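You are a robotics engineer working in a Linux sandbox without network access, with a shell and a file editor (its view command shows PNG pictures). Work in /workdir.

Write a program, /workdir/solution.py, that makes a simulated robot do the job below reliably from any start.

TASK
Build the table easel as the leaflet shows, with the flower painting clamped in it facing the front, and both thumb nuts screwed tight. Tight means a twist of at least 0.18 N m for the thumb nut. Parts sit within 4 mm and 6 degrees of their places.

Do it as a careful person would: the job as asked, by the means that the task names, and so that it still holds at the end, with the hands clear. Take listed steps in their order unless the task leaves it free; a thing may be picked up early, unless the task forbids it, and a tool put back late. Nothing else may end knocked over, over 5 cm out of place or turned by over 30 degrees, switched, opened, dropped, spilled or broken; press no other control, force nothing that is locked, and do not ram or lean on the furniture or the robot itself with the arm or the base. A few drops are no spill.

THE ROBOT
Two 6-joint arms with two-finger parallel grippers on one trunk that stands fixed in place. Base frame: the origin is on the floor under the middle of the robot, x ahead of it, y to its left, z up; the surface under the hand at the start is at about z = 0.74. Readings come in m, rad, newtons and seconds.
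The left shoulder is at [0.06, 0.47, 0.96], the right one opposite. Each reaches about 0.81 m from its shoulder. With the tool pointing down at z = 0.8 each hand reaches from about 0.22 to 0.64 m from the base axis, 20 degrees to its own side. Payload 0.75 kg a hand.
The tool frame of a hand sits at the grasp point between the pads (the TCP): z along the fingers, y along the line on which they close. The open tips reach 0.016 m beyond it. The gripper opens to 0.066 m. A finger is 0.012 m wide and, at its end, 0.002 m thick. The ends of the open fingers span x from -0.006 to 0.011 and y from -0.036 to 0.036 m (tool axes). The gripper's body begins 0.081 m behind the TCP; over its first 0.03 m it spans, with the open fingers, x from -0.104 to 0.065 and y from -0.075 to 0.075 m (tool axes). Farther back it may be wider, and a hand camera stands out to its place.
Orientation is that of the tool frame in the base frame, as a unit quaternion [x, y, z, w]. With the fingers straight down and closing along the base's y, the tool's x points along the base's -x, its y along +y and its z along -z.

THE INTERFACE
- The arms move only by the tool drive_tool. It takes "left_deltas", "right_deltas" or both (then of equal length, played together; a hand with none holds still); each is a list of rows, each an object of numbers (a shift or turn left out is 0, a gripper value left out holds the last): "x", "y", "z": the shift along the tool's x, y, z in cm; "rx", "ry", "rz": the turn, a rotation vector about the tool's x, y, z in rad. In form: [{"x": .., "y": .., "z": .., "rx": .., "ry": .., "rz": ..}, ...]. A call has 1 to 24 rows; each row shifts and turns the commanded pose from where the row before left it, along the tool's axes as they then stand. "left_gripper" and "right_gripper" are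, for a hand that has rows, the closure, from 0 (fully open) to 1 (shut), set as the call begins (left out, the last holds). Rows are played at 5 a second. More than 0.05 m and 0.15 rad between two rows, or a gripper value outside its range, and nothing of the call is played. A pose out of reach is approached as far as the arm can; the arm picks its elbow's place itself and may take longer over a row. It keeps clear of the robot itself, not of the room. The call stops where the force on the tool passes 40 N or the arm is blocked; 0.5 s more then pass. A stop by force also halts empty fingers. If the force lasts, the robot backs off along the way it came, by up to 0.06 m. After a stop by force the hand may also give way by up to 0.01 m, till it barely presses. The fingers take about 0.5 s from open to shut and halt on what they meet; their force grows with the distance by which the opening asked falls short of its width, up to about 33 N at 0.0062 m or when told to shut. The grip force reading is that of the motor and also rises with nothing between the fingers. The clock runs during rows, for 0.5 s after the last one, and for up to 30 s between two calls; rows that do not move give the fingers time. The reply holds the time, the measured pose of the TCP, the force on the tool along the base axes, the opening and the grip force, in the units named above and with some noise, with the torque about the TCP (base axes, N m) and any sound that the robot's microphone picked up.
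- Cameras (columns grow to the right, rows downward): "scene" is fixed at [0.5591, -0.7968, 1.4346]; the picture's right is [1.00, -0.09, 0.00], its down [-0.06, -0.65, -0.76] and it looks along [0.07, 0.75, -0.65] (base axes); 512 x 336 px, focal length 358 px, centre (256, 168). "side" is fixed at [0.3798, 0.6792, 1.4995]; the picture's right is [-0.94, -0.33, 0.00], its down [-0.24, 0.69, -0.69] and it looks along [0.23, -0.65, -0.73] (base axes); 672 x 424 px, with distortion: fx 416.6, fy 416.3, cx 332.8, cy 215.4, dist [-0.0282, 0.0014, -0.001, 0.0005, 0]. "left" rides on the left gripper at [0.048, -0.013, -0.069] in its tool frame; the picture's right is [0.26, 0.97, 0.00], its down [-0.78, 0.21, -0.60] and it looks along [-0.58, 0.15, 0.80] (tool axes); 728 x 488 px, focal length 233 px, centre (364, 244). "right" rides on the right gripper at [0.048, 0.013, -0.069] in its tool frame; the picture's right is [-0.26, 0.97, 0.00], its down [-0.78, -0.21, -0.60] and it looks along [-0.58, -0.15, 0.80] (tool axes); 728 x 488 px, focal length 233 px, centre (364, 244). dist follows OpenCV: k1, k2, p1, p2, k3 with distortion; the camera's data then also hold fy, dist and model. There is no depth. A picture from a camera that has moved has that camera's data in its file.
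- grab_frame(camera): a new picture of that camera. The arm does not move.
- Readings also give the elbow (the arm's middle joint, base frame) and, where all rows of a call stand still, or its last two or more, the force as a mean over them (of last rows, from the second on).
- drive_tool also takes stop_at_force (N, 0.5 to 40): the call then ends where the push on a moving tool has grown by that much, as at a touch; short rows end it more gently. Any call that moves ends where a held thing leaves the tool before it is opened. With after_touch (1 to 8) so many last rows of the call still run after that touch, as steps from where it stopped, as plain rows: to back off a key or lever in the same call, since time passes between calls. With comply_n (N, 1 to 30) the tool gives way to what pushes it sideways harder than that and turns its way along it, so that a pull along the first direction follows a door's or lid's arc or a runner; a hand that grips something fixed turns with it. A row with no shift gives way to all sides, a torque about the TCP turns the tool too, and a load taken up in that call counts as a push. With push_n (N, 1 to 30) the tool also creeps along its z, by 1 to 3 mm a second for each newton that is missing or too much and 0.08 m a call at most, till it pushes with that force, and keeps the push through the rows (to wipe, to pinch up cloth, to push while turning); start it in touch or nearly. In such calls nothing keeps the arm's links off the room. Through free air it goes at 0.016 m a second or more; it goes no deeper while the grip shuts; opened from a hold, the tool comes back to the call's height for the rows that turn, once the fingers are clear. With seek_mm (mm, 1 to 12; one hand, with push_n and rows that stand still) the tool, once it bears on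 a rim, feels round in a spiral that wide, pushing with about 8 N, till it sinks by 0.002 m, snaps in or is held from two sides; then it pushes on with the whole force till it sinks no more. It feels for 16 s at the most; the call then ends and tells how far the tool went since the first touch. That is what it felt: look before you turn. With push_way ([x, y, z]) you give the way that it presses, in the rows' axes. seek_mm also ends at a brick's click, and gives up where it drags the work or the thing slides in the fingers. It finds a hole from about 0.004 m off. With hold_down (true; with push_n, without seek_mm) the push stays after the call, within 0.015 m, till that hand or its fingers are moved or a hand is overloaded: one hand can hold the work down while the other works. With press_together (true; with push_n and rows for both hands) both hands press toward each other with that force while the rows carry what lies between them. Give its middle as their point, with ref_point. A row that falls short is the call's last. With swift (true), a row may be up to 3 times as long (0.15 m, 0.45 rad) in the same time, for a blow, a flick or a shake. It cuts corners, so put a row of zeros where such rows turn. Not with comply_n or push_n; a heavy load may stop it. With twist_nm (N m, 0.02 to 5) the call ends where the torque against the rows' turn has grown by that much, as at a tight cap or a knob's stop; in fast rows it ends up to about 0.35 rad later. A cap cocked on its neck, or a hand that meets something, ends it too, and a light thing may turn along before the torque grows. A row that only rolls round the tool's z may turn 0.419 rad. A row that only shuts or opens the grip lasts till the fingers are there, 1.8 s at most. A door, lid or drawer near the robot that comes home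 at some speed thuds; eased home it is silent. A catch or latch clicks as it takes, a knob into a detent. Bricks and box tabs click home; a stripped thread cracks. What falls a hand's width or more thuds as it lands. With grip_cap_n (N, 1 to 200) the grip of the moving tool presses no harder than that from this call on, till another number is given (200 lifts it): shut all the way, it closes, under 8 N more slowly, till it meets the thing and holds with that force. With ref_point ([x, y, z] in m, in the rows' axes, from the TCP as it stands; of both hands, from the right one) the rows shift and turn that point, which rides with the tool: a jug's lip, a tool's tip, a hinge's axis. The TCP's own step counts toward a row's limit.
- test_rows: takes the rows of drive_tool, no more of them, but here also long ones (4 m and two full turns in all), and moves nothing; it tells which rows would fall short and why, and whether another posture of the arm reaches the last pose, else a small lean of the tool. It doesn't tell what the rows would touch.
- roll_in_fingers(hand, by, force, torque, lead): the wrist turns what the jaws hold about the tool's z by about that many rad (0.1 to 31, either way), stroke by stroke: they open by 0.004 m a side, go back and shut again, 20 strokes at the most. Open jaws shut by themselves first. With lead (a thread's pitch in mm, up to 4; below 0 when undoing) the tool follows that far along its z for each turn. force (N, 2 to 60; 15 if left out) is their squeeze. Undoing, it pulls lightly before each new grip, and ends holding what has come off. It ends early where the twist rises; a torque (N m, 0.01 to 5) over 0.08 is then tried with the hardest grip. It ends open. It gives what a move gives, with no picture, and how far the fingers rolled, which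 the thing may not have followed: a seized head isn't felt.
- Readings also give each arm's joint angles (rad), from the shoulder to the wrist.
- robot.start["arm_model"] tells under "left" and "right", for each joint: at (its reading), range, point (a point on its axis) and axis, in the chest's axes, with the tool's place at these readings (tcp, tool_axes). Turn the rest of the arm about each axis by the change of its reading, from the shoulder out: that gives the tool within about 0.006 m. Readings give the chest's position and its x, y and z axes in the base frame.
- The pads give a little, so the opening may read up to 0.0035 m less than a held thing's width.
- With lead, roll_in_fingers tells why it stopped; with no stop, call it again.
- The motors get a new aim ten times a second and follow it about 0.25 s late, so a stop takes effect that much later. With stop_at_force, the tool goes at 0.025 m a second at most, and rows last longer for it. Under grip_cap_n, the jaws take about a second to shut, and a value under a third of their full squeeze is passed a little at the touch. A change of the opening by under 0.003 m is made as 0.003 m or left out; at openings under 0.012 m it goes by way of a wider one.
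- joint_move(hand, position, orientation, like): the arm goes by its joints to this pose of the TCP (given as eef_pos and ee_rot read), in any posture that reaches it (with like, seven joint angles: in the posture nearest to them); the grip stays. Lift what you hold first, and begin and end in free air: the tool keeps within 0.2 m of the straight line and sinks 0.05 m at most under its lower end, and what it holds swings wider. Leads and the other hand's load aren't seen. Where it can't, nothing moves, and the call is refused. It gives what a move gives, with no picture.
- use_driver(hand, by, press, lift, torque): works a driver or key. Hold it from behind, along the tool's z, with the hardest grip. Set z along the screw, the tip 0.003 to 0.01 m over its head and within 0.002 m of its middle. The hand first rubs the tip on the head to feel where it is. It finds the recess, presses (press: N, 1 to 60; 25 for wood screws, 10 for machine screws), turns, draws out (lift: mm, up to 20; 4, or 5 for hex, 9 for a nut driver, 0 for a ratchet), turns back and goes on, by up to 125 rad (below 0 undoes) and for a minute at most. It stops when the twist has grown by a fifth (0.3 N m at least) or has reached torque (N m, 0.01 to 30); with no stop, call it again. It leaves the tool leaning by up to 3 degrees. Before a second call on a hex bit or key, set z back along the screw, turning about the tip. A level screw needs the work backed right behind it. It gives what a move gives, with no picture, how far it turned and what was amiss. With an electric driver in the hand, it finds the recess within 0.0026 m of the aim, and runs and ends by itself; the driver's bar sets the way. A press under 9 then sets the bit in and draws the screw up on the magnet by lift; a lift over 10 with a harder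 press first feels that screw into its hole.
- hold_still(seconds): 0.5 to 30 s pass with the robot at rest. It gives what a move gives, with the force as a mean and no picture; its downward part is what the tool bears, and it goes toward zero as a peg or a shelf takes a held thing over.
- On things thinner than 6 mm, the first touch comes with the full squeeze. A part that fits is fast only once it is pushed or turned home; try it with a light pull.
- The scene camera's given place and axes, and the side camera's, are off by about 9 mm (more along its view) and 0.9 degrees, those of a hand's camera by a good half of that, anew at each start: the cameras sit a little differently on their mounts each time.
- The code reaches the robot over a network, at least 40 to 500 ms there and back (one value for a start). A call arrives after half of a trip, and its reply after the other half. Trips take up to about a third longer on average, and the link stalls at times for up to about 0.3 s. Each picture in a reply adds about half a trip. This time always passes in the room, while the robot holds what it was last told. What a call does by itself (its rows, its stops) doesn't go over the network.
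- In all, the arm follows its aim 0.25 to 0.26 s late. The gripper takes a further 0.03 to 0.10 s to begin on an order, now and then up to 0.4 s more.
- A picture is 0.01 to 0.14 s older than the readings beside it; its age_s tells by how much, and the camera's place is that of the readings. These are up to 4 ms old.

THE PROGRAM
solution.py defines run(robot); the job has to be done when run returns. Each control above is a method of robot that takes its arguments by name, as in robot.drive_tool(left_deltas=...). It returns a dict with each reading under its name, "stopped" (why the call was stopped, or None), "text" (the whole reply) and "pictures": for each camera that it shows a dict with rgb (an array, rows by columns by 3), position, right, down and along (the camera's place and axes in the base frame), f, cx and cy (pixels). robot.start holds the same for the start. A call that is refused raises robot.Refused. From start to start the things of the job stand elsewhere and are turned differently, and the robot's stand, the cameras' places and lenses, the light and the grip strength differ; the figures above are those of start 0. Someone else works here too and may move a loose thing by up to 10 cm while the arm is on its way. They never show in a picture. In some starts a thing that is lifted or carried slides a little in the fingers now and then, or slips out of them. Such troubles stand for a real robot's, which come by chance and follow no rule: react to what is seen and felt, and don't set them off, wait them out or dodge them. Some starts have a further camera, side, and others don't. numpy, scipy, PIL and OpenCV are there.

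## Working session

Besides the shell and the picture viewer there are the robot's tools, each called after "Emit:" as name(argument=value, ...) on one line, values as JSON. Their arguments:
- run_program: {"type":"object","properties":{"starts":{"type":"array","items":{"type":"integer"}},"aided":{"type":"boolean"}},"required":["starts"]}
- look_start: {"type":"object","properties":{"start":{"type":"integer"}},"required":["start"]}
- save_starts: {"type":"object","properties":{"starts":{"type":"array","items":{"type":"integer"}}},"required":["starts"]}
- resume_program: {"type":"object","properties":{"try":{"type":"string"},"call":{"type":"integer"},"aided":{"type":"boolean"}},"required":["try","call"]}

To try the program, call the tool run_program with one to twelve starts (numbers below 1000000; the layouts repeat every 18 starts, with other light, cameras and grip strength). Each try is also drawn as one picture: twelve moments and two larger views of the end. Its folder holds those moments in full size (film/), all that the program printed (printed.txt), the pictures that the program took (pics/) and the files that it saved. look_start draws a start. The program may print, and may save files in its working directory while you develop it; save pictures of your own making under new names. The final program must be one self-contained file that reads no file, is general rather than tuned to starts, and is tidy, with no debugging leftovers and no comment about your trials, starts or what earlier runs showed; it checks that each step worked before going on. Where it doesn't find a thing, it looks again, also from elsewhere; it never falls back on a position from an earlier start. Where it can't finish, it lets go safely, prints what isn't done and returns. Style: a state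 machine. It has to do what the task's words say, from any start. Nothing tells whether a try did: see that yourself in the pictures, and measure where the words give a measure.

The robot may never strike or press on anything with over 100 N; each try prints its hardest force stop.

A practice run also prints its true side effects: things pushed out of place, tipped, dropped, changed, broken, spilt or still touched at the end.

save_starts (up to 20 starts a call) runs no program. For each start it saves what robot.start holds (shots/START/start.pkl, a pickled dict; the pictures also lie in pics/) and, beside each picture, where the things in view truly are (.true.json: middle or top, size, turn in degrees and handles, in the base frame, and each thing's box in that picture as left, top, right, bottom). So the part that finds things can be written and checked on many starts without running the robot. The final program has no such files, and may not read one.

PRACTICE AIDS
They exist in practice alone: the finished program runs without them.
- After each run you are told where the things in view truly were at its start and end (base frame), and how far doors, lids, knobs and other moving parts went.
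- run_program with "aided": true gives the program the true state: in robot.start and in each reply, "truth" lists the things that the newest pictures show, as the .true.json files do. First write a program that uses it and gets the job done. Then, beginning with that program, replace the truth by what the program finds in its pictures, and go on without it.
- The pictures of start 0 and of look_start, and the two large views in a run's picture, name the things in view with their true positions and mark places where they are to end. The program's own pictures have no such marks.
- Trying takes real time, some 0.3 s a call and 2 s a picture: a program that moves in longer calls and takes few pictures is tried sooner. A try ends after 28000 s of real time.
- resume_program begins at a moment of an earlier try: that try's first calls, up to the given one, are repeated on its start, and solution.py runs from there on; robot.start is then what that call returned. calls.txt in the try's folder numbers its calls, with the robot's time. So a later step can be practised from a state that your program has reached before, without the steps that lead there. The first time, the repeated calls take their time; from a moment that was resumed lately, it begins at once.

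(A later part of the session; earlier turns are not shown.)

Emit:
run_program(starts=[308,309,310,311,312,313,314,315,316,317,318,319], aided=true)

```text
start 308: the program ran to its end; ended at 2494 s after 1185 calls; force stops 0; side effects: none; picture: runs/058_start308/film.png
truly, at the start (base frame, m): easel upright middle [0.551, -0.224, 0.763], turned 176.0 degrees; stop pin middle [0.433, -0.296, 0.757], turned -103.0 degrees; easel upright middle [0.615, -0.228, 0.763], turned 176.0 degrees; stop pin middle [0.44, -0.35, 0.765], turned 61.0 degrees; easel ledge middle [0.487, 0.348, 0.761], turned -94.0 degrees; flower painting middle [0.682, 0.336, 0.808], turned -94.0 degrees; canvas clamp middle [0.568, 0.343, 0.757], turned -94.0 degrees; head rail middle [0.634, 0.339, 0.755], turned -94.0 degrees; thumb nut middle [0.463, -0.251, 0.756], turned -36.0 degrees; thumb nut middle [0.475, -0.312, 0.756], turned 86.0 degrees; upright board middle [0.543, -0.223, 0.754], turned -94.0 degrees; easel base middle [0.594, 0.045, 0.765], turned -90.0 degrees; rail board middle [0.578, 0.342, 0.754], turned -94.0 degrees
truly, at the end (base frame, m): easel upright middle [0.536, 0.106, 0.876], turned -67.0 degrees; stop pin middle [0.578, -0.007, 0.815], turned -72.0 degrees; easel upright middle [0.583, -0.004, 0.875], turned -67.0 degrees; stop pin middle [0.531, 0.104, 0.815], turned -68.0 degrees; easel ledge middle [0.553, 0.048, 0.834], turned -67.0 degrees; flower painting middle [0.543, 0.045, 0.895], turned -68.0 degrees; canvas clamp middle [0.552, 0.048, 0.958], turned -67.0 degrees; head rail middle [0.559, 0.05, 0.987], turned -67.0 degrees; thumb nut middle [0.536, 0.106, 1.002], turned 6.0 degrees; thumb nut middle [0.582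, -0.005, 1.002], turned 36.0 degrees; rail board middle [0.581, 0.341, 0.754], turned -92.0 degrees; upright board middle [0.543, -0.223, 0.754], turned -94.0 degrees
The easel is built and both thumb nuts are tight.

start 309: the program ran to its end; ended at 2719 s after 1257 calls; force stops 0; side effects: none; picture: runs/058_start309/film.png
truly, at the start (base frame, m): easel upright middle [0.541, -0.294, 0.763], turned -176.0 degrees; stop pin middle [0.486, -0.193, 0.767], turned -117.0 degrees; easel upright middle [0.605, -0.289, 0.763], turned -176.0 degrees; stop pin middle [0.575, -0.14, 0.757], turned 136.0 degrees; easel ledge middle [0.482, 0.269, 0.761], turned -86.0 degrees; flower painting middle [0.678, 0.281, 0.808], turned -86.0 degrees; canvas clamp middle [0.563, 0.274, 0.757], turned -86.0 degrees; head rail middle [0.629, 0.278, 0.755], turned -86.0 degrees; thumb nut middle [0.462, -0.294, 0.756], turned 151.0 degrees; thumb nut middle [0.477, -0.39, 0.756], turned 94.0 degrees; upright board middle [0.533, -0.294, 0.754], turned -86.0 degrees
truly, at the end (base frame, m): easel upright middle [0.546, 0.069, 0.876], turned -66.0 degrees; stop pin middle [0.589, -0.043, 0.815], turned 97.0 degrees; easel upright middle [0.594, -0.04, 0.876], turned -66.0 degrees; stop pin middle [0.54, 0.066, 0.815], turned -61.0 degrees; easel ledge middle [0.563, 0.011, 0.834], turned -66.0 degrees; flower painting middle [0.554, 0.008, 0.895], turned -66.0 degrees; canvas clamp middle [0.562, 0.011, 0.958], turned -66.0 degrees; head rail middle [0.569, 0.013, 0.987], turned -67.0 degrees; thumb nut middle [0.593, -0.041, 1.002], turned 113.0 degrees; thumb nut middle [0.544, 0.068, 1.002], turned 15.0 degrees; upright board middle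 [0.533, -0.294, 0.754], turned -86.0 degrees; rail board middle [0.577, 0.275, 0.754], turned -85.0 degrees
The easel is built and both thumb nuts are tight.

start 310: the program ran to its end; ended at 1385 s after 628 calls; force stops 0; side effects: none; picture: runs/058_start310/film.png
truly, at the start (base frame, m): easel upright middle [0.507, -0.223, 0.763], turned -177.0 degrees; stop pin middle [0.397, -0.106, 0.765], turned 139.0 degrees; easel upright middle [0.571, -0.22, 0.763], turned -177.0 degrees; stop pin middle [0.466, -0.168, 0.765], turned 30.0 degrees; easel ledge middle [0.412, 0.295, 0.761], turned -93.0 degrees; flower painting middle [0.608, 0.284, 0.808], turned -93.0 degrees; canvas clamp middle [0.493, 0.291, 0.757], turned -93.0 degrees; head rail middle [0.559, 0.287, 0.755], turned -93.0 degrees; thumb nut middle [0.419, -0.237, 0.756], turned -135.0 degrees; thumb nut middle [0.409, -0.378, 0.754], turned 119.0 degrees; easel base middle [0.544, 0.045, 0.765], turned -90.0 degrees; rail board middle [0.503, 0.29, 0.754], turned -93.0 degrees; upright board middle [0.499, -0.223, 0.754], turned -87.0 degrees
truly, at the end (base frame, m): easel upright middle [0.45, 0.077, 0.768], turned 14.0 degrees; stop pin middle [0.415, 0.429, 0.766], turned 91.0 degrees; easel upright middle [0.424, 0.37, 0.782], turned -89.0 degrees; stop pin middle [0.436, 0.136, 0.757], turned 137.0 degrees; easel ledge middle [0.417, 0.337, 0.852], turned -89.0 degrees; flower painting middle [0.636, 0.276, 0.808], turned -90.0 degrees; canvas clamp middle [0.521, 0.275, 0.757], turned -90.0 degrees; head rail middle [0.588, 0.276, 0.755], turned -90.0 degrees; thumb nut middle [0.419, -0.237, 0.756], turned -135.0 degrees; thumb nut middle [0.409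, -0.378, 0.754], turned 119.0 degrees; rail board middle [0.532, 0.275, 0.754], turned -90.0 degrees; upright board middle [0.499, -0.223, 0.754], turned -87.0 degrees; cork ring middle [0.709, 0.355, 0.744], turned 90.0 degrees
insert: the ledge sticks 110 mm short of its place
recover: the base is not to be seen
set_down: the ledge has left the fingers
recover: the base is not to be seen
recover: the base is not to be seen
recover: the base is not to be seen
recover: the base is not to be seen
recover: the base is not to be seen
recover: the base is not to be seen
Not done: place the ledge, place the painting, place the clamp, place the head rail, place the thumb nut, place the thumb nut, tighten a thumb nut, tighten a thumb nut

start 311: the program ran to its end; ended at 3160 s after 1362 calls; force stops 0; side effects: none; picture: runs/058_start311/film.png
truly, at the start (base frame, m): easel upright middle [0.505, -0.213, 0.763], turned 175.0 degrees; stop pin middle [0.397, -0.146, 0.757], turned 74.0 degrees; easel upright middle [0.569, -0.218, 0.763], turned 175.0 degrees; stop pin middle [0.402, -0.083, 0.757], turned 121.0 degrees; easel ledge middle [0.409, 0.34, 0.761], turned -92.0 degrees; flower painting middle [0.605, 0.331, 0.808], turned -92.0 degrees; canvas clamp middle [0.49, 0.336, 0.757], turned -92.0 degrees; head rail middle [0.55, 0.401, 0.755], turned -95.0 degrees; thumb nut middle [0.454, -0.208, 0.756], turned 157.0 degrees; thumb nut middle [0.435, -0.277, 0.756], turned 10.0 degrees; upright board middle [0.497, -0.212, 0.754], turned -95.0 degrees; easel base middle [0.544, 0.095, 0.765], turned -90.0 degrees; rail board middle [0.501, 0.336, 0.754], turned -92.0 degrees
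truly, at the end (base frame, m): easel upright middle [0.504, 0.13, 0.876], turned -67.0 degrees; stop pin middle [0.545, 0.018, 0.815], turned -67.0 degrees; easel upright middle [0.55, 0.02, 0.876], turned -68.0 degrees; stop pin middle [0.499, 0.128, 0.815], turned -67.0 degrees; easel ledge middle [0.521, 0.072, 0.834], turned -67.0 degrees; flower painting middle [0.511, 0.065, 0.894], turned -68.0 degrees; canvas clamp middle [0.519, 0.072, 0.958], turned -67.0 degrees; head rail middle [0.526, 0.075, 0.987], turned -68.0 degrees; thumb nut middle [0.549, 0.019, 1.002], turned 55.0 degrees; thumb nut middle [0.503, 0.13, 1.002], turned 95.0 degrees; rail board middle [0.501, 0.336, 0.754], turned -92.0 degrees; upright board middle [0.497, -0.212, 0.754], turned -95.0 degrees; cork ring middle [0.694, 0.325, 0.744], turned 90.0 degrees; cork ring middle [0.709, 0.405, 0.744], turned 90.0 degrees; easel base middle [0.524, 0.074, 0.765], turned -67.0 degrees
take: the upright has slid to the very tips of the fingers
align: the upright has slid to the very tips of the fingers
insert: the upright sticks 5 mm short of its place
The easel is built and both thumb nuts are tight.

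start 312: the program ran to its end; ended at 3116 s after 1340 calls; force stops 0; side effects: none; picture: runs/058_start312/film.png
truly, at the start (base frame, m): easel upright middle [0.552, -0.25, 0.763], turned 175.0 degrees; stop pin middle [0.465, -0.121, 0.766], turned 158.0 degrees; easel upright middle [0.616, -0.255, 0.763], turned 175.0 degrees; stop pin middle [0.436, -0.226, 0.757], turned 144.0 degrees; easel ledge middle [0.461, 0.364, 0.761], turned 80.0 degrees; flower painting middle [0.661, 0.3, 0.808], turned -97.0 degrees; canvas clamp middle [0.547, 0.314, 0.757], turned -97.0 degrees; head rail middle [0.613, 0.306, 0.755], turned -97.0 degrees; thumb nut middle [0.481, -0.268, 0.756], turned 85.0 degrees; thumb nut middle [0.462, -0.318, 0.756], turned 160.0 degrees; easel base middle [0.594, 0.045, 0.765], turned -90.0 degrees; upright board middle [0.544, -0.248, 0.754], turned -95.0 degrees; rail board middle [0.558, 0.313, 0.754], turned -97.0 degrees
truly, at the end (base frame, m): easel upright middle [0.554, 0.107, 0.876], turned -72.0 degrees; stop pin middle [0.585, -0.008, 0.815], turned 108.0 degrees; easel upright middle [0.591, -0.007, 0.876], turned -72.0 degrees; stop pin middle [0.548, 0.105, 0.815], turned 108.0 degrees; easel ledge middle [0.566, 0.048, 0.834], turned -72.0 degrees; flower painting middle [0.555, 0.046, 0.894], turned -72.0 degrees; canvas clamp middle [0.564, 0.048, 0.958], turned -72.0 degrees; head rail middle [0.571, 0.05, 0.987], turned -72.0 degrees; thumb nut middle [0.552, 0.106, 1.002], turned -70.0 degrees; thumb nut middle [0.589, -0.007, 1.002], turned -104.0 degrees; rail board middle [0.558, 0.313, 0.754], turned -97.0 degrees; upright board middle [0.544, -0.248, 0.754], turned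 -95.0 degrees
The easel is built and both thumb nuts are tight.

start 313: the program ran to its end; ended at 2591 s after 1225 calls; force stops 0; side effects: none; picture: runs/058_start313/film.png
truly, at the start (base frame, m): easel upright middle [0.437, -0.217, 0.763], turned -179.0 degrees; stop pin middle [0.34, -0.133, 0.767], turned 177.0 degrees; easel upright middle [0.501, -0.216, 0.763], turned -179.0 degrees; stop pin middle [0.556, -0.184, 0.757], turned 32.0 degrees; easel ledge middle [0.349, 0.332, 0.761], turned -91.0 degrees; flower painting middle [0.545, 0.328, 0.808], turned -91.0 degrees; canvas clamp middle [0.43, 0.331, 0.757], turned -91.0 degrees; head rail middle [0.496, 0.329, 0.755], turned -91.0 degrees; thumb nut middle [0.382, -0.229, 0.756], turned 49.0 degrees; thumb nut middle [0.381, -0.356, 0.756], turned -18.0 degrees; upright board middle [0.429, -0.216, 0.754], turned -89.0 degrees; easel base middle [0.494, 0.045, 0.765], turned -90.0 degrees; rail board middle [0.44, 0.33, 0.754], turned -91.0 degrees
truly, at the end (base frame, m): easel upright middle [0.528, 0.001, 0.876], turned -70.0 degrees; stop pin middle [0.522, -0.001, 0.815], turned 109.0 degrees; easel upright middle [0.487, 0.113, 0.876], turned -70.0 degrees; stop pin middle [0.48, 0.111, 0.815], turned 101.0 degrees; easel ledge middle [0.5, 0.055, 0.834], turned -70.0 degrees; flower painting middle [0.493, 0.051, 0.895], turned -71.0 degrees; canvas clamp middle [0.501, 0.055, 0.958], turned -70.0 degrees; head rail middle [0.509, 0.058, 0.987], turned -70.0 degrees; thumb nut middle [0.529, 0.002, 1.002], turned -47.0 degrees; thumb nut middle [0.488, 0.114, 1.002], turned -77.0 degrees; rail board middle [0.44, 0.33, 0.754], turned -91.0 degrees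; upright board middle [0.429, -0.216, 0.754], turned -89.0 degrees; cork ring middle [0.659, 0.355, 0.744], turned 90.0 degrees; cork ring middle [0.644, 0.275, 0.744], turned 90.0 degrees; peg picture board middle [0.694, -0.415, 0.754], turned -90.0 degrees
The easel is built and both thumb nuts are tight.

start 314: the program ran to its end; ended at 2861 s after 1297 calls; force stops 0; side effects: none; picture: runs/058_start314/film.png
truly, at the start (base frame, m): easel upright middle [0.453, -0.244, 0.763], turned 178.0 degrees; stop pin middle [0.345, -0.107, 0.757], turned 118.0 degrees; easel upright middle [0.517, -0.247, 0.763], turned 178.0 degrees; stop pin middle [0.553, -0.173, 0.757], turned 151.0 degrees; easel ledge middle [0.341, 0.279, 0.759], turned 90.0 degrees; flower painting middle [0.577, 0.28, 0.808], turned -89.0 degrees; canvas clamp middle [0.462, 0.279, 0.757], turned -89.0 degrees; head rail middle [0.528, 0.28, 0.755], turned -89.0 degrees; thumb nut middle [0.382, -0.265, 0.756], turned 88.0 degrees; thumb nut middle [0.392, -0.351, 0.756], turned 60.0 degrees; upright board middle [0.445, -0.243, 0.754], turned -92.0 degrees; easel base middle [0.494, 0.045, 0.765], turned -90.0 degrees; rail board middle [0.472, 0.279, 0.754], turned -89.0 degrees; violet bottle cap middle [0.631, -0.084, 0.746], turned -21.0 degrees; violet print cap middle [0.659, 0.185, 0.746], turned -90.0 degrees; white bottle cap middle [0.659, -0.019, 0.746], turned 77.0 degrees
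truly, at the end (base frame, m): easel upright middle [0.489, 0.1, 0.875], turned -73.0 degrees; stop pin middle [0.483, 0.098, 0.815], turned -69.0 degrees; easel upright middle [0.523, -0.015, 0.875], turned -74.0 degrees; stop pin middle [0.517, -0.017, 0.815], turned -83.0 degrees; easel ledge middle [0.499, 0.04, 0.834], turned -74.0 degrees; flower painting middle [0.49, 0.037, 0.895], turned -74.0 degrees; canvas clamp middle [0.499, 0.04, 0.958], turned -74.0 degrees; head rail middle [0.506, 0.042, 0.987], turned -74.0 degrees; thumb nut middle [0.523, -0.015, 1.002], turned 118.0 degrees; thumb nut middle [0.49, 0.1, 1.002], turned 8.0 degrees; rail board middle [0.472, 0.279, 0.754], turned -89.0 degrees; upright board middle [0.445, -0.243, 0.754], turned -92.0 degrees; cork ring middle [0.659, 0.355, 0.744], turned 90.0 degrees; cork ring middle [0.644, 0.275, 0.744], turned 90.0 degrees; peg picture board middle [0.694, -0.415, 0.754], turned -90.0 degrees
carry: the head rail has left the fingers
align: the head rail has slid to the very tips of the fingers
The easel is built and both thumb nuts are tight.

start 315: the program ran to its end; ended at 2963 s after 1402 calls; force stops 0; side effects: none; picture: runs/058_start315/film.png
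truly, at the start (base frame, m): easel upright middle [0.551, -0.247, 0.763], turned -177.0 degrees; stop pin middle [0.505, -0.123, 0.765], turned 23.0 degrees; easel upright middle [0.615, -0.244, 0.763], turned -177.0 degrees; easel ledge middle [0.459, 0.276, 0.761], turned -76.0 degrees; flower painting middle [0.666, 0.317, 0.808], turned -91.0 degrees; canvas clamp middle [0.551, 0.319, 0.757], turned -91.0 degrees; head rail middle [0.617, 0.318, 0.755], turned -91.0 degrees; thumb nut middle [0.476, -0.264, 0.756], turned 35.0 degrees; thumb nut middle [0.47, -0.329, 0.756], turned 157.0 degrees; easel base middle [0.594, 0.045, 0.765], turned -90.0 degrees; rail board middle [0.561, 0.319, 0.754], turned -91.0 degrees
truly, at the end (base frame, m): easel upright middle [0.547, 0.1, 0.876], turned -67.0 degrees; stop pin middle [0.542, 0.098, 0.815], turned 109.0 degrees; easel upright middle [0.594, -0.01, 0.876], turned -67.0 degrees; stop pin middle [0.589, -0.012, 0.815], turned 95.0 degrees; easel ledge middle [0.564, 0.042, 0.834], turned -67.0 degrees; flower painting middle [0.554, 0.038, 0.894], turned -67.0 degrees; canvas clamp middle [0.563, 0.042, 0.957], turned -67.0 degrees; head rail middle [0.57, 0.045, 0.987], turned -67.0 degrees; thumb nut middle [0.593, -0.01, 1.002], turned 2.0 degrees; thumb nut middle [0.546, 0.099, 1.002], turned 91.0 degrees; rail board middle [0.561, 0.319, 0.754], turned -91.0 degrees; upright board middle [0.543, -0.247, 0.754], turned -87.0 degrees
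take: the ledge is no longer where it was
The easel is built and both thumb nuts are tight.

start 316: the program ran to its end; ended at 2655 s after 1182 calls; force stops 0; side effects: none; picture: runs/058_start316/film.png
truly, at the start (base frame, m): easel upright middle [0.443, -0.295, 0.763], turned -172.0 degrees; stop pin middle [0.464, -0.129, 0.757], turned 75.0 degrees; easel upright middle [0.507, -0.286, 0.763], turned -172.0 degrees; stop pin middle [0.532, -0.241, 0.757], turned 173.0 degrees; easel ledge middle [0.38, 0.303, 0.761], turned -92.0 degrees; flower painting middle [0.576, 0.296, 0.808], turned -92.0 degrees; canvas clamp middle [0.447, 0.304, 0.757], turned -92.0 degrees; head rail middle [0.527, 0.298, 0.755], turned -92.0 degrees; thumb nut middle [0.359, -0.325, 0.756], turned -137.0 degrees; thumb nut middle [0.387, -0.396, 0.756], turned 98.0 degrees; upright board middle [0.435, -0.295, 0.754], turned -82.0 degrees; easel base middle [0.494, -0.005, 0.765], turned -90.0 degrees; violet bottle cap middle [0.631, -0.134, 0.746], turned -21.0 degrees; white bottle cap middle [0.659, -0.069, 0.746], turned 77.0 degrees; rail board middle [0.471, 0.3, 0.754], turned -92.0 degrees; yellow bottle cap middle [0.694, -0.135, 0.746], turned -99.0 degrees
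truly, at the end (base frame, m): easel upright middle [0.489, 0.071, 0.876], turned -71.0 degrees; stop pin middle [0.482, 0.069, 0.815], turned 109.0 degrees; easel upright middle [0.527, -0.042, 0.876], turned -71.0 degrees; stop pin middle [0.521, -0.044, 0.815], turned 110.0 degrees; easel ledge middle [0.5, 0.012, 0.834], turned -71.0 degrees; flower painting middle [0.492, 0.011, 0.895], turned -72.0 degrees; canvas clamp middle [0.502, 0.013, 0.958], turned -71.0 degrees; head rail middle [0.509, 0.015, 0.987], turned -71.0 degrees; thumb nut middle [0.528, -0.041, 1.002], turned 79.0 degrees; thumb nut middle [0.49, 0.072, 1.002], turned -1.0 degrees; upright board middle [0.435, -0.295, 0.754], turned -82.0 degrees; rail board middle [0.471, 0.3, 0.754], turned -92.0 degrees; cork ring middle [0.659, 0.305, 0.744], turned 90.0 degrees; cork ring middle [0.644, 0.225, 0.744], turned 90.0 degrees; peg picture board middle [0.694, -0.465, 0.754], turned -90.0 degrees
The easel is built and both thumb nuts are tight.

start 317: the program ran to its end; ended at 2805 s after 1271 calls; force stops 0; side effects: none; picture: runs/058_start317/film.png
truly, at the start (base frame, m): easel upright middle [0.516, -0.319, 0.763], turned 178.0 degrees; stop pin middle [0.399, -0.281, 0.757], turned -124.0 degrees; easel upright middle [0.58, -0.321, 0.763], turned 178.0 degrees; stop pin middle [0.48, -0.196, 0.765], turned 159.0 degrees; easel ledge middle [0.413, 0.18, 0.761], turned -89.0 degrees; flower painting middle [0.609, 0.182, 0.808], turned -89.0 degrees; canvas clamp middle [0.494, 0.181, 0.757], turned -89.0 degrees; head rail middle [0.561, 0.182, 0.755], turned -89.0 degrees; thumb nut middle [0.446, -0.341, 0.756], turned 88.0 degrees; thumb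 nut middle [0.427, -0.462, 0.754], turned 134.0 degrees; upright board middle [0.508, -0.318, 0.754], turned -92.0 degrees; rail board middle [0.505, 0.181, 0.754], turned -89.0 degrees; easel base middle [0.544, -0.055, 0.765], turned -90.0 degrees; violet bottle cap middle [0.681, -0.184, 0.746], turned -21.0 degrees
truly, at the end (base frame, m): easel upright middle [0.526, 0.003, 0.875], turned -76.0 degrees; stop pin middle [0.52, 0.002, 0.815], turned 105.0 degrees; easel upright middle [0.555, -0.113, 0.875], turned -77.0 degrees; stop pin middle [0.549, -0.115, 0.815], turned 111.0 degrees; easel ledge middle [0.533, -0.056, 0.834], turned -76.0 degrees; flower painting middle [0.526, -0.058, 0.895], turned -76.0 degrees; canvas clamp middle [0.533, -0.057, 0.958], turned -76.0 degrees; head rail middle [0.541, -0.055, 0.987], turned -76.0 degrees; thumb nut middle [0.555, -0.113, 1.002], turned -125.0 degrees; thumb nut middle [0.526, 0.003, 1.002], turned -151.0 degrees; upright board middle [0.508, -0.318, 0.754], turned -92.0 degrees; rail board middle [0.505, 0.181, 0.754], turned -89.0 degrees
take: the clamp is no longer where it was
take: the head rail is no longer where it was
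The easel is built and both thumb nuts are tight.

start 318: the program ran to its end; ended at 2754 s after 1182 calls; force stops 0; side effects: none; picture: runs/058_start318/film.png
truly, at the start (base frame, m): easel upright middle [0.516, -0.196, 0.763], turned -178.0 degrees; stop pin middle [0.4, -0.057, 0.757], turned -5.0 degrees; easel upright middle [0.58, -0.194, 0.763], turned -178.0 degrees; stop pin middle [0.455, -0.237, 0.765], turned -160.0 degrees; easel ledge middle [0.428, 0.352, 0.761], turned -96.0 degrees; flower painting middle [0.623, 0.333, 0.808], turned -96.0 degrees; canvas clamp middle [0.508, 0.344, 0.757], turned -96.0 degrees; head rail middle [0.574, 0.337, 0.755], turned -96.0 degrees; thumb nut middle [0.437, -0.189, 0.756], turned 115.0 degrees; thumb nut middle [0.425, -0.29, 0.756], turned 18.0 degrees; easel base middle [0.544, 0.095, 0.765], turned -90.0 degrees; rail board middle [0.519, 0.343, 0.754], turned -96.0 degrees; violet print cap middle [0.709, 0.235, 0.746], turned -90.0 degrees; upright board middle [0.508, -0.196, 0.754], turned -88.0 degrees; cork ring middle [0.694, 0.325, 0.744], turned 90.0 degrees; white bottle cap middle [0.709, 0.031, 0.746], turned 77.0 degrees
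truly, at the end (base frame, m): easel upright middle [0.504, 0.129, 0.875], turned -67.0 degrees; stop pin middle [0.543, 0.017, 0.815], turned 107.0 degrees; easel upright middle [0.549, 0.019, 0.875], turned -68.0 degrees; stop pin middle [0.496, 0.126, 0.814], turned 107.0 degrees; easel ledge middle [0.519, 0.071, 0.834], turned -68.0 degrees; flower painting middle [0.51, 0.066, 0.894], turned -68.0 degrees; canvas clamp middle [0.519, 0.071, 0.958], turned -68.0 degrees; head rail middle [0.525, 0.074, 0.987], turned -68.0 degrees; thumb nut middle [0.548, 0.019, 1.002], turned 51.0 degrees; thumb nut middle [0.503, 0.129, 1.002], turned -38.0 degrees; rail board middle [0.519, 0.343, 0.754], turned -96.0 degrees; upright board middle [0.508, -0.196, 0.754], turned -88.0 degrees; cork ring middle [0.694, 0.325, 0.744], turned 90.0 degrees; cork ring middle [0.709, 0.405, 0.744], turned 90.0 degrees; easel base middle [0.522, 0.072, 0.765], turned -68.0 degrees
The easel is built and both thumb nuts are tight.

start 319: the program ran to its end; ended at 1423 s after 536 calls; force stops 0; side effects: easel base was pushed out of place; picture: runs/058_start319/film.png
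truly, at the start (base frame, m): easel upright middle [0.551, -0.219, 0.763], turned 178.0 degrees; stop pin middle [0.444, -0.34, 0.765], turned 129.0 degrees; easel upright middle [0.615, -0.222, 0.763], turned 178.0 degrees; stop pin middle [0.507, -0.426, 0.746], turned 1.0 degrees; easel ledge middle [0.474, 0.314, 0.761], turned -98.0 degrees; flower painting middle [0.668, 0.287, 0.808], turned -98.0 degrees; canvas clamp middle [0.555, 0.303, 0.757], turned -98.0 degrees; head rail middle [0.623, 0.342, 0.755], turned 87.0 degrees; thumb nut middle [0.495, -0.229, 0.756], turned 105.0 degrees; thumb nut middle [0.481, -0.284, 0.756], turned -33.0 degrees; upright board middle [0.543, -0.219, 0.754], turned -92.0 degrees; easel base middle [0.594, 0.045, 0.765], turned -90.0 degrees; rail board middle [0.565, 0.302, 0.754], turned -98.0 degrees
truly, at the end (base frame, m): easel upright middle [0.545, 0.106, 0.875], turned -58.0 degrees; stop pin middle [0.54, 0.103, 0.815], turned 111.0 degrees; easel upright middle [0.608, 0.004, 0.875], turned -58.0 degrees; stop pin middle [0.551, 0.004, 0.768], turned -101.0 degrees; easel ledge middle [0.474, 0.314, 0.761], turned -98.0 degrees; flower painting middle [0.668, 0.287, 0.808], turned -98.0 degrees; canvas clamp middle [0.555, 0.303, 0.757], turned -98.0 degrees; head rail middle [0.623, 0.342, 0.755], turned 87.0 degrees; thumb nut middle [0.495, -0.229, 0.756], turned 105.0 degrees; thumb nut middle [0.481, -0.284, 0.756], turned -33.0 degrees; rail board middle [0.565, 0.302, 0.754], turned -98.0 degrees; upright board middle [0.543, -0.219, 0.754], turned -92.0 degrees
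insert: the easel is not where it was
recover: the easel is not where it was
check: the stop pin is not in its place
The stop pin is nowhere to be found.
Not done: place the stop pin, place the ledge, place the painting, place the clamp, place the head rail, place the thumb nut, place the thumb nut, tighten a thumb nut, tighten a thumb nut
```

```bash
cd /workdir; ls; wc -l src/*.py; tail -60 runs/058_start310/log.txt | cut -c1-220
```

```text
__pycache__
dev
pics
runs
shots
solution.py
src
src_old1
src_old2
src_v1
src_v2
src_v3
src_v4
src_v5
src_v6
start0
v
    87 src/a_geom.py
   100 src/b_shapes.py
    68 src/c_kin.py
   198 src/d_vision.py
   362 src/e_arm.py
   201 src/f_parts.py
   347 src/g_search.py
   189 src/h_look.py
   179 src/i_plan.py
   107 src/j_hands.py
   371 src/k_place.py
   179 src/l_fasten.py
   248 src/m_job.py
  2636 total
[556] sight [0.32, 0.33, 0.33]
[558] sight [0.35, 0.3, 0.3]
[558] sight [0.31, 0.3, 0.3]
[558] TROUBLE the base is not to be seen
[559] == recover4 t=1125
[559] == set_down4 t=1125
[559] rest [430.  287.5 747.1   0.    0.   -0.2] 12.91 12.96 345.25
[559] set down ledge [430.  287.5 747.1   0.   -0.   -0.2]
[566] STOP drive_tool stopped in row 7 (left hand): the held thing left the tool; the commanded pose is now the measured one
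[566] TROUBLE the ledge has left the fingers
[566] == recover4 t=1162
[573] sight [0.28, 0.28, 0.28]
[573] sight [0.28, 0.28, 0.29]
[575] sight [0.38, 0.38, 0.38]
[575] sight [0.38, 0.38, 0.38]
[577] sight [0.36, 0.36, 0.36]
[577] sight [0.35, 0.35, 0.36]
[577] TROUBLE the base is not to be seen
[578] == recover4 t=1196
[582] sight [0.33, 0.32, 0.33]
[582] sight [0.33, 0.33, 0.33]
[584] sight [0.31, 0.31, 0.29]
[584] sight [0.31, 0.3, 0.23]
[586] sight [0.31, 0.32, 0.32]
[586] sight [0.31, 0.32, 0.32]
[586] TROUBLE the base is not to be seen
[587] == recover4 t=1230
[591] sight [0.34, 0.33, 0.34]
[591] sight [0.34, 0.34, 0.34]
[593] sight [0.34, 0.34, 0.34]
[593] sight [0.34, 0.34, 0.34]
[595] sight [0.32, 0.32, 0.32]
[595] sight [0.32, 0.32, 0.31]
[595] TROUBLE the base is not to be seen
[596] == recover4 t=1266
[601] sight [0.31, 0.31, 0.31]
[601] sight [0.31, 0.31, 0.31]
[603] sight [0.33, 0.33, 0.33]
[603] sight [0.33, 0.33, 0.33]
[605] sight [0.34, 0.33, 0.34]
[605] sight [0.34, 0.33, 0.33]
[605] TROUBLE the base is not to be seen
[606] == recover4 t=1301
[611] sight [0.4, 0.41, 0.41]
[611] sight [0.41, 0.41, 0.4]
[613] sight [0.39, 0.39, 0.4]
[613] sight [0.39, 0.39, 0.39]
[615] sight [0.39, 0.39, 0.4]
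[615] sight [0.38, 0.39, 0.39]
[615] TROUBLE the base is not to be seen
[616] == recover4 t=1335
[620] sight [0.32, 0.32, 0.32]
[620] sight [0.25, 0.24, 0.24]
[622] sight [0.32, 0.33, 0.33]
[622] sight [0.33, 0.33, 0.33]
[624] sight [0.34, 0.34, 0.33]
[624] sight [0.34, 0.33, 0.34]
[624] TROUBLE the base is not to be seen
[624] == give_up4 t=1369
[628] END None setbacks 9 t=1385 cpu 214
```

```bash
cd /workdir; cat src/k_place.py
```

```text
# ---------------------------------------------------------------- states: from the table to the easel

SEARCH = (0, 0, 1.2, -1.2, 1.2j, -1.2j, 1.2 + 1.2j, -1.2 - 1.2j, 1.2 - 1.2j, -1.2 + 1.2j, 2.4, -2.4)  # in gates


class Placing(Hands):
    """States that work on self.part with self.arm; each names the state that follows."""

    def way_in(self, part, side):
        """The part's poses from home to where it hovers, clear of everything."""
        length = part.out if part.lodged else part.fit.way + HOVER + 10 * MM
        return [self.world.place(part, side, out) for out in np.linspace(part.fit.seat, length, int(length / 0.02) + 2)]

    def mouths(self, part):
        """Where the part first meets the easel."""
        points = [(0, 0, 0)] if self.side else [(0, y * MM, 0) for y in (-SPAN, SPAN)]
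        return apply(self.world.place(part, self.side, part.fit.mouth), points)

    def blindness(self, part):
        """A cost for ways on which the hand's own camera misses the mouths, or sees only the head of a pin.

        After trouble, chance varies the choice.
        """
        hover = self.way_in(part, self.side)[-1]

        def cost(arm, tools):
            cameras = tools[:, :, -1] @ arm.mount
            end_on = ramp(unit(cameras[..., :3, 3] - hover[:3, 3]) @ hover[:3, 2], np.cos(23 * DEG), np.cos(12 * DEG))
            local = (self.mouths(part) - cameras[..., None, :3, 3]) @ cameras[..., :3, :3]
            pixels, depth = arm.lens.project(local)
            unseen = 1 - np.mean(arm.lens.inside(pixels, 20) & (depth > 0), axis=-1)
            chance = 0.7 * self.troubles * self.dice.random((len(tools), 1))
            return 1.5 * unseen + 2 * end_on * (part in self.world.pins) + chance
        return cost

    def direct_plan(self, part):
        for leans in ((0,), part.leans):
            cost, best = plan(self.arms, part, self.way_in(part, self.side), leans, self.blindness(part))
            if cost < 5 or len(part.leans) == 1:
                break
        return cost, best

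    def stopovers(self, part):
        """Places to put the part down, and about what it costs to bring it home from each.

        A nut that has turned over is righted by way of its side, onto which it tips the last few degrees by itself.
        """
        rest = turn(Y, 102 * DEG) if part in self.world.nuts and part.T[2, 2] < -0.4 else part.rests[0]
        places = resting_places(self.world, part, rest, np.random.default_rng([self.troubles, self.regrasps]))
        places = np.vstack([places, [part.origin]]) if part is self.arm.held else places
        return places, linking_costs(places, self.arms, part, self.way_in(part, self.side), False)

    def stopover_plan(self, part):
        """A plan to move the part to a place from which one grasp brings it home."""
        places, onward = self.stopovers(part)
        hither = linking_costs(places, self.arms, part, line(part.T, Z * LIFT, LIFT), True, part.leans)
        best = np.inf, None
        for k in np.argsort(onward + hither)[:6]:
            if onward[k] + hither[k] < best[0] - 1:
                cost, option = plan(self.arms, part, line(places[k], Z * LIFT, LIFT), part.leans)
                best = min(best, (cost + onward[k], option), key=lambda b: b[0])
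        return best

    def spot(self):
        """Look at the part from nearby before going for it."""
        part, radius = self.part, self.part.radius()
        self.park(self.arm.other)
        views = self.look_down(self.arm, part.middle(), 0.5 * radius, 0.12 + radius, 2, but=[part])
        part.last, before = part.middle(), part.T
        part.sure = search(part, views, self.world, around(part.last, 0.03), part.T, 0.5)
        log('spot', part.name, part.worth, part.sure and (part.middle() - part.last) / MM, part.sure and np.arccos(np.clip(part.T[:3, 2] @ before[:3, 2], -1, 1)) / DEG)  # dev
        snap('spot', views, self.world, 2, at=part.last, half=100 if radius < 0.05 else 200)  # dev
        self.views = views
        return 'choose'

    def take(self):
        arm, part = self.arm, self.part
        part.sure = False
        self.park(arm.other)
        self.reach(arm, part, self.grasp, 2)
        self.shut(arm, part, self.grasp, grip_cap_n=10 if self.grasp.lean else NO_CAP)
        if part.lodged:
            home = self.world.place(part, self.side, part.out)
            self.twist = max(part.alike, key=lambda twist: np.trace(inv(home @ twist) @ part.T))
            part.lodged, self.engaged, self.second, self.aside = False, True, False, np.eye(4)
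            return 'insert'
        part.origin = part.T
        arm.slide(shifted(arm.T, Z * LIFT), 4 * MM)
        if self.grasp.lean:
            arm.set_jaws(0, grip_cap_n=NO_CAP)
            part.T = part.T @ self.grasp.T @ inv(self.grasp.seated)
            arm.hold(None)
            arm.hold(part)
        if len(part.alike) <= 2:
            views = [arm.view()]
            if self.find_in_fingers(arm, views) < 0.4:
                toward = unit(arm.other.chain.shoulder - part.middle()) + 0.6 * Z
                view = self.look(arm.other, part.corners(), 0.28, toward, 0.6, but=[part], floor=TABLE_Z + 0.1)
                self.find_in_fingers(arm, views + [view] * bool(view))
                snap('held', views + [view] * bool(view), self.world, 2)  # dev
            self.check_hold()
        higher = arm.straight(arm.T, shifted(arm.T, Z * LIFT), 6 * MM)
        if higher is not None and arm.clearance(arm.q, other=False, swing=SWING / 2)[0] < 3 * MM:
            arm.follow(higher)
        return 'set_down' if self.stopover else 'carry'

    def check_hold(self):
        if not self.firm(self.arm):
            raise Trouble(f'the {self.part.name} has slid to the very tips of the fingers')

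    def best_rest(self):
        """The tool's way up from where the held part is best put down, and the grasp with which it will lie there.

        If the part droops, what it is put on may level it.
        """
        arm, part, options, checked = self.arm, self.part, [], []
        (places, onward), now, aloft = self.stopovers(part), inv(arm.grip), part.T
        for T in (now, pose(apply(now, PADS), self.grasp.seated[:3, :3]) @ pose(-PADS)):
            held, droop = Grasp(T, arm.opening), norm(gap(T, now)[3:]) * 2 * part.radius()
            costs = costs_at(places, arm, part, held) + np.minimum(onward, 20) + droop / LIFT
            options += [(costs[k], places[k], held, droop) for k in np.argsort(costs)[:40]]
        for bound, place, held, droop in sorted(options, key=lambda o: o[0]):
            if len(checked) == 12 or any(cost < bound + 1.5 for cost, _, _ in checked):
                break
            tools, costs = ways_to(arm, part, line(place, Z * (LIFT + droop), 10 * MM), [held.T])
            cost, twist = roomiest(arm, part, held, tools[0], costs[0], False)
            if twist is not None:
                part.T = place
                cost += min(plan(self.arms, part, self.way_in(part, self.side))[0], 20) + droop / LIFT
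                part.T = aloft
                checked.append((cost, tools[0, twist], held))
                log('rest', mm(place), bound, cost, droop / MM)  # dev
        if not checked:
            raise Trouble(f'there is no place to put the {part.name} down')
        return min(checked, key=lambda c: c[0])[1:]

    def set_down(self):
        """Put the held part where a new grasp can bring it home."""
        arm, part, (tools, held) = self.arm, self.part, self.best_rest()
        log('set down', part.name, mm(tools[0] @ inv(held.T)))  # dev
        self.regrasps += 1
        self.park(arm.other)
        arm.travel(arm.chain.solve(tools[-1])[0])
        arm.grip, goal = inv(held.T), tools[0]
        arm.slide(shifted(goal, Z * 4 * MM), 5 * MM)
        arm.settle(shifted(goal, Z * 4 * MM), (2, 1.5))
        arm.slide(shifted(goal, -Z * 1.5 * MM), 2 * MM, False)
        self.let_go(arm, part)
        return 'choose'

    def carry(self):
        arm, part, world = self.arm, self.part, self.world
        self.park(arm.other)
        view, before = arm.other.view(), world.base.T
        match = refit(world.base, [view], world, (4, 4, 2, 0.5, 0.5, 2), True) if shown(view, world.base, world) > 0.5 else 1
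        log('glance', match, (world.base.T - before)[:3, 3] / MM)  # dev
        moved, world.base.T = norm((world.base.T - before)[:2, 3]) > 10 * MM, before
        if match < 0.4 or moved:
            self.note_easel(arm.other)
            self.park(arm.other)
        held = Grasp(inv(arm.grip), arm.opening)
        tools, costs = ways_to(arm, part, self.way_in(part, self.side), [held.T])
        cost, k = roomiest(arm, part, held, tools[0], (costs + self.blindness(part)(arm, tools))[0], False)
        if k is None:
            raise Trouble(f'the {part.name} cannot be brought home as it lies in the fingers')
        self.twist, self.aside = part.alike[k], np.eye(4)
        log('carry', cost, k, arm.chain.solve(tools[0, k, -1])[0] / DEG)  # dev
        outs = part.fit.way + HOVER + np.arange(10, 61, 10) * MM
        Q, margin = arm.chain.solve(np.array([self.tool_for(out) for out in outs]))
        room = arm.clearance(Q, other=False, enough=12 * MM, swing=SWING)
        Q = Q[:1 + np.cumprod((margin[1:] > 0.03) & (np.diff(room) > -0.2 * MM) & (room[:-1] < 12 * MM)).sum()]
        log('raised', len(Q))  # dev
        arm.travel(Q[-1])
        arm.claim = list(arm.chain.solve(tools[0, k])[0]) + list(Q[1::2])
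        mouth = min(self.mouths(part), key=lambda p: norm(p - arm.other.chain.shoulder))
        self.second = self.second_eye(arm, mouth, world.place(part, self.side)[:3, 2])
        arm.claim = []
        return 'align'

    def note_easel(self, arm):
        """Find the easel anew. If it has jumped, someone else has moved it, and its home has gone along."""
        step = self.find_easel(arm)
        if norm(self.world.base.T[:3, 3] - apply(inv(step), self.world.base.T[:3, 3])) > 20 * MM:
            self.world.home = step @ self.world.home

    def tool_for(self, out):
        return self.world.place(self.part, self.side, out) @ self.aside @ self.twist @ inv(self.arm.grip)

    def offset(self):
        """How far the held part is from its line, and how far out along it, in the axes of its place."""
        home = self.world.place(self.part, self.side) @ self.twist
        out = (self.part.T[:3, 3] - home[:3, 3]) @ home[:3, 2]
        there = self.world.place(self.part, self.side, out) @ self.aside
        d = gap(inv(there) @ self.part.T @ inv(self.twist), np.eye(4))
        d[2] = out
        return d

    def both_views(self):
        return [self.arm.view()] + ([self.arm.other.view()] if self.second else [])

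    def see(self, doubt=1.0):
        views = self.both_views()
        shares = self.watch(self.arm, views, doubt)
        log('see', self.offset() / UNITS, ' '.join('%s%d/%d' % (b.name[:2], 100 * s, n) for b, (s, n) in shares.items() if n), round(self.arm.opening / MM, 1))  # dev
        snap('see', views, self.world, 3, at=self.part.T[:3, 3] if self.side else self.mouths(self.part).mean(0), half=110 if self.side else 240)  # dev
        if shares.pop(self.part)[0] < 0.15:
            raise Trouble(f'the {self.part.name} does not show in the fingers')
        if overall(shares) < 0.3:
            raise Trouble('the easel is not where it was')
        return self.offset()

    def advance(self, step, free=False):
        """One short step along the way in. The joints stay loaded, which keeps the next step true.

        A soft arm that meets resistance veers off its line, so the step after such a one is aimed against that.
        """
        arm, before = self.arm, self.offset()[2]
        self.counter = capped(self.counter, 0 if free else abs(step) / 2)
        arm.follow([arm.chain.solve(shifted(self.tool_for(before - step), self.counter))[0]], False, ease=False)
        d = self.offset()
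        if not arm.halt and (free or (before - d[2]) / step > 0.7):
            arm.lead.learn(*arm.lesson)
            self.counter = self.counter / 2
        else:
            veer = self.world.place(self.part, self.side)[:3, :2] @ d[:2]
            self.counter = self.counter - (veer - capped(veer, 0.6 * MM))
        log('  in', round((before - step) / MM, 1), d / UNITS, self.arm.force, self.counter / MM)  # dev
        return d

    def align(self):
        hover = self.part.fit.way + HOVER
        if self.see(2.0)[2] > hover + 15 * MM:
            self.arm.slide(self.tool_for(hover + 5 * MM))
        self.check_hold()
        for _ in range(3):
            self.arm.settle(self.tool_for(hover), (1.5, 1.5, 2, 1, 1, 1.5), self.world.place(self.part, self.side, hover))
            if norm((self.offset() - self.see(1.5))[:3]) < 0.7 * MM:
                break
        return 'enter'

    def run_up(self):
        """Come up to the mouth in short steps. Says whether the run ends on the line."""
        fit, d = self.part.fit, self.offset()
        for _ in range(30):
            if d[2] > fit.mouth + 1.7 * MM:
                d = self.advance(np.clip((d[2] - fit.mouth) / 3, 2 * MM, 6 * MM), True)
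        return norm(d[:2]) < fit.gate

    def push_in(self):
        """Push on from the mouth. Says whether the part is seen to be in, and square."""
        fit, push, stalls, out = self.part.fit, 2 * MM, 0, self.offset()[2]
        for _ in range(12):
            before, out = out, self.advance(push)[2]
            stalls = stalls + 1 if before - out < 0.4 * MM and push >= min(fit.push, 6 * MM) else 0
            push = min(push + 2 * MM * (before - out < push / 2), fit.push)
            if out < fit.mouth - fit.depth - 0.5 * MM or stalls > 1:
                break
        d = self.see()
        return d[2] < fit.mouth - fit.depth + 0.5 * MM and (self.side or abs(d[3]) < 2.5 * DEG)

    def enter(self):
        """Bring the part into the mouth. After a miss aim beside it, first along the second eye's line of sight."""
        part, eye, misses = self.part, self.arm.other.T @ self.arm.other.mount, 0
        sight = complex(*unit(apply(inv(self.world.place(part, self.side, part.fit.mouth)), eye[:3, 3])[:2]))
        self.engaged = True
        for run in range(30):
            if self.run_up():
                if self.push_in():
                    return 'insert'
                misses += 1
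                if misses == len(SEARCH):
                    break
                aside = SEARCH[misses] * sight * part.fit.gate
                self.aside = pose([aside.real, aside.imag, 0])
            self.arm.slide(self.tool_for(part.fit.mouth + HOVER + 2 * MM), free=False)
            if run % 3 == 2:
                self.see()
        raise Trouble(f'the {part.name} does not enter')

    def insert(self):
        """Push the guided part home. Where it binds, ease it back and rock it a little."""
        fit, left = self.part.fit, self.offset()[2] - self.part.fit.seat
        push, stalls, seen, binds = 3 * MM, 0, left, 0
        if self.part in self.world.pins:
            self.arm.set_jaws(0, grip_cap_n=6)  # a pin that is held hard binds in its hole
        for _ in range(150):
            before, left = left, self.advance(min(push, left + 3 * MM))[2] - fit.seat
            stalls = stalls + 1 if before - left < 0.4 * MM and (push >= fit.push or left < 2 * MM) else 0
            push = min(push + 2 * MM, fit.push if before - left < push / 2 else min(fit.push, 6 * MM))
            if seen - left > 13 * fit.depth or seen > 6 * MM > left or stalls == 2 and left > 2 * MM:
                seen = left = self.see()[2] - fit.seat
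            if stalls > 2 and left > fit.near and binds < 4:
                self.advance(-3 * MM)
                rock = 1j ** binds * np.array([0.7 * MM, 1j * DEG])
                self.aside = pose([rock[0].real, rock[0].imag, 0], rot([rock[1].real, rock[1].imag, 0]))
                push, stalls, binds, left = 3 * MM, 0, binds + 1, self.offset()[2] - fit.seat
            elif left < -1 * MM or stalls > 2:
                break
        self.arm.follow([self.arm.q], False)
        self.counter = np.zeros(3)
        if left > fit.near + 0.5 * MM:
            raise Trouble(f'the {self.part.name} sticks {left / MM:.0f} mm short of its place')
        return 'release'

    def withdraw(self):
        """Draw the held part back out along its way in."""
        fit, pull, self.aside = self.part.fit, 6 * MM, np.eye(4)
        out = self.see(2.0)[2]
        for _ in range(60):
            if out > fit.way + HOVER:
                self.engaged = False
                return
            before, out = out, self.advance(-pull)[2]
            pull = 6 * MM if out - before > 2 * MM else min(pull + 2 * MM, fit.push + 4 * MM)
        raise Trouble(f'the {self.part.name} does not come back out')

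    def release(self):
        self.let_go(self.arm, self.part)
        return 'check'

    def check(self):
        """See whether the part has come home, has lodged on its way, or is gone."""
        part, world, self.engaged = self.part, self.world, False
        part.built, part.side, part.twist, part.out = True, self.side, self.twist, part.fit.seat
        world.rebuild()

        def home():
            limits = [3, 3, part.fit.near / MM, 4, 4, 4]
            return match > 0.45 and np.all(np.abs(error - [0, 0, part.fit.seat / MM, 0, 0, 0]) < limits)

        views = self.both_views()
        match, error = self.locate(part, views)
        snap('check', views, world, 3, at=part.middle(), half=110 if self.side else 240)  # dev
        if not home() or part is world.painting:  # nothing guides the painting sideways, so it gets the better look
            world.rebuild()
            views, results = self.face(part), []
            for part.out in np.arange(part.fit.seat, part.fit.mouth + 1 * MM, 5 * MM):
                world.rebuild()
                results.append((*self.locate(part, views), part.T))
                if results[-1][0] > 0.7:
                    break
            match, error, part.T = max(results, key=lambda r: r[0])
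            part.out = part.fit.seat
            snap('recheck', views, world, 2)  # dev
        if home():
            self.steps.pop(0)
            self.troubles = self.lost = self.regrasps = 0
        elif match > 0.45:
            part.built, part.lodged, part.sure, part.out = False, True, True, max(error[2] * MM, part.fit.seat + 1 * MM)
        else:
            part.lose()
        self.park(self.arm.other)
        self.park(self.arm)
        if not home():
            raise Trouble(f'the {part.name} is not in its place')
        return 'choose'

    def face(self, part):
        """Views of a built part from the front left and the front right."""
        views, front = [], -self.world.base.T[:3, 0]
        for arm in sorted(self.arms, key=lambda arm: arm is not self.arm):
            self.park(arm.other)
            aside = self.world.base.T[:3, 1] * np.sign(arm.chain.shoulder[1])
            toward = front + 0.6 * aside + Z * (0.1 if part in self.world.pins else 0.6)
            spot = part.middle() + 0.008 * front
            views.append(self.look(arm, spot, 0.14 + part.radius(), toward, 0.4, but=[part], floor=TABLE_Z + 0.06))
        if not any(views):
            raise Trouble(f'no camera gets a view of the {part.name}')
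        return [view for view in views if view]
```

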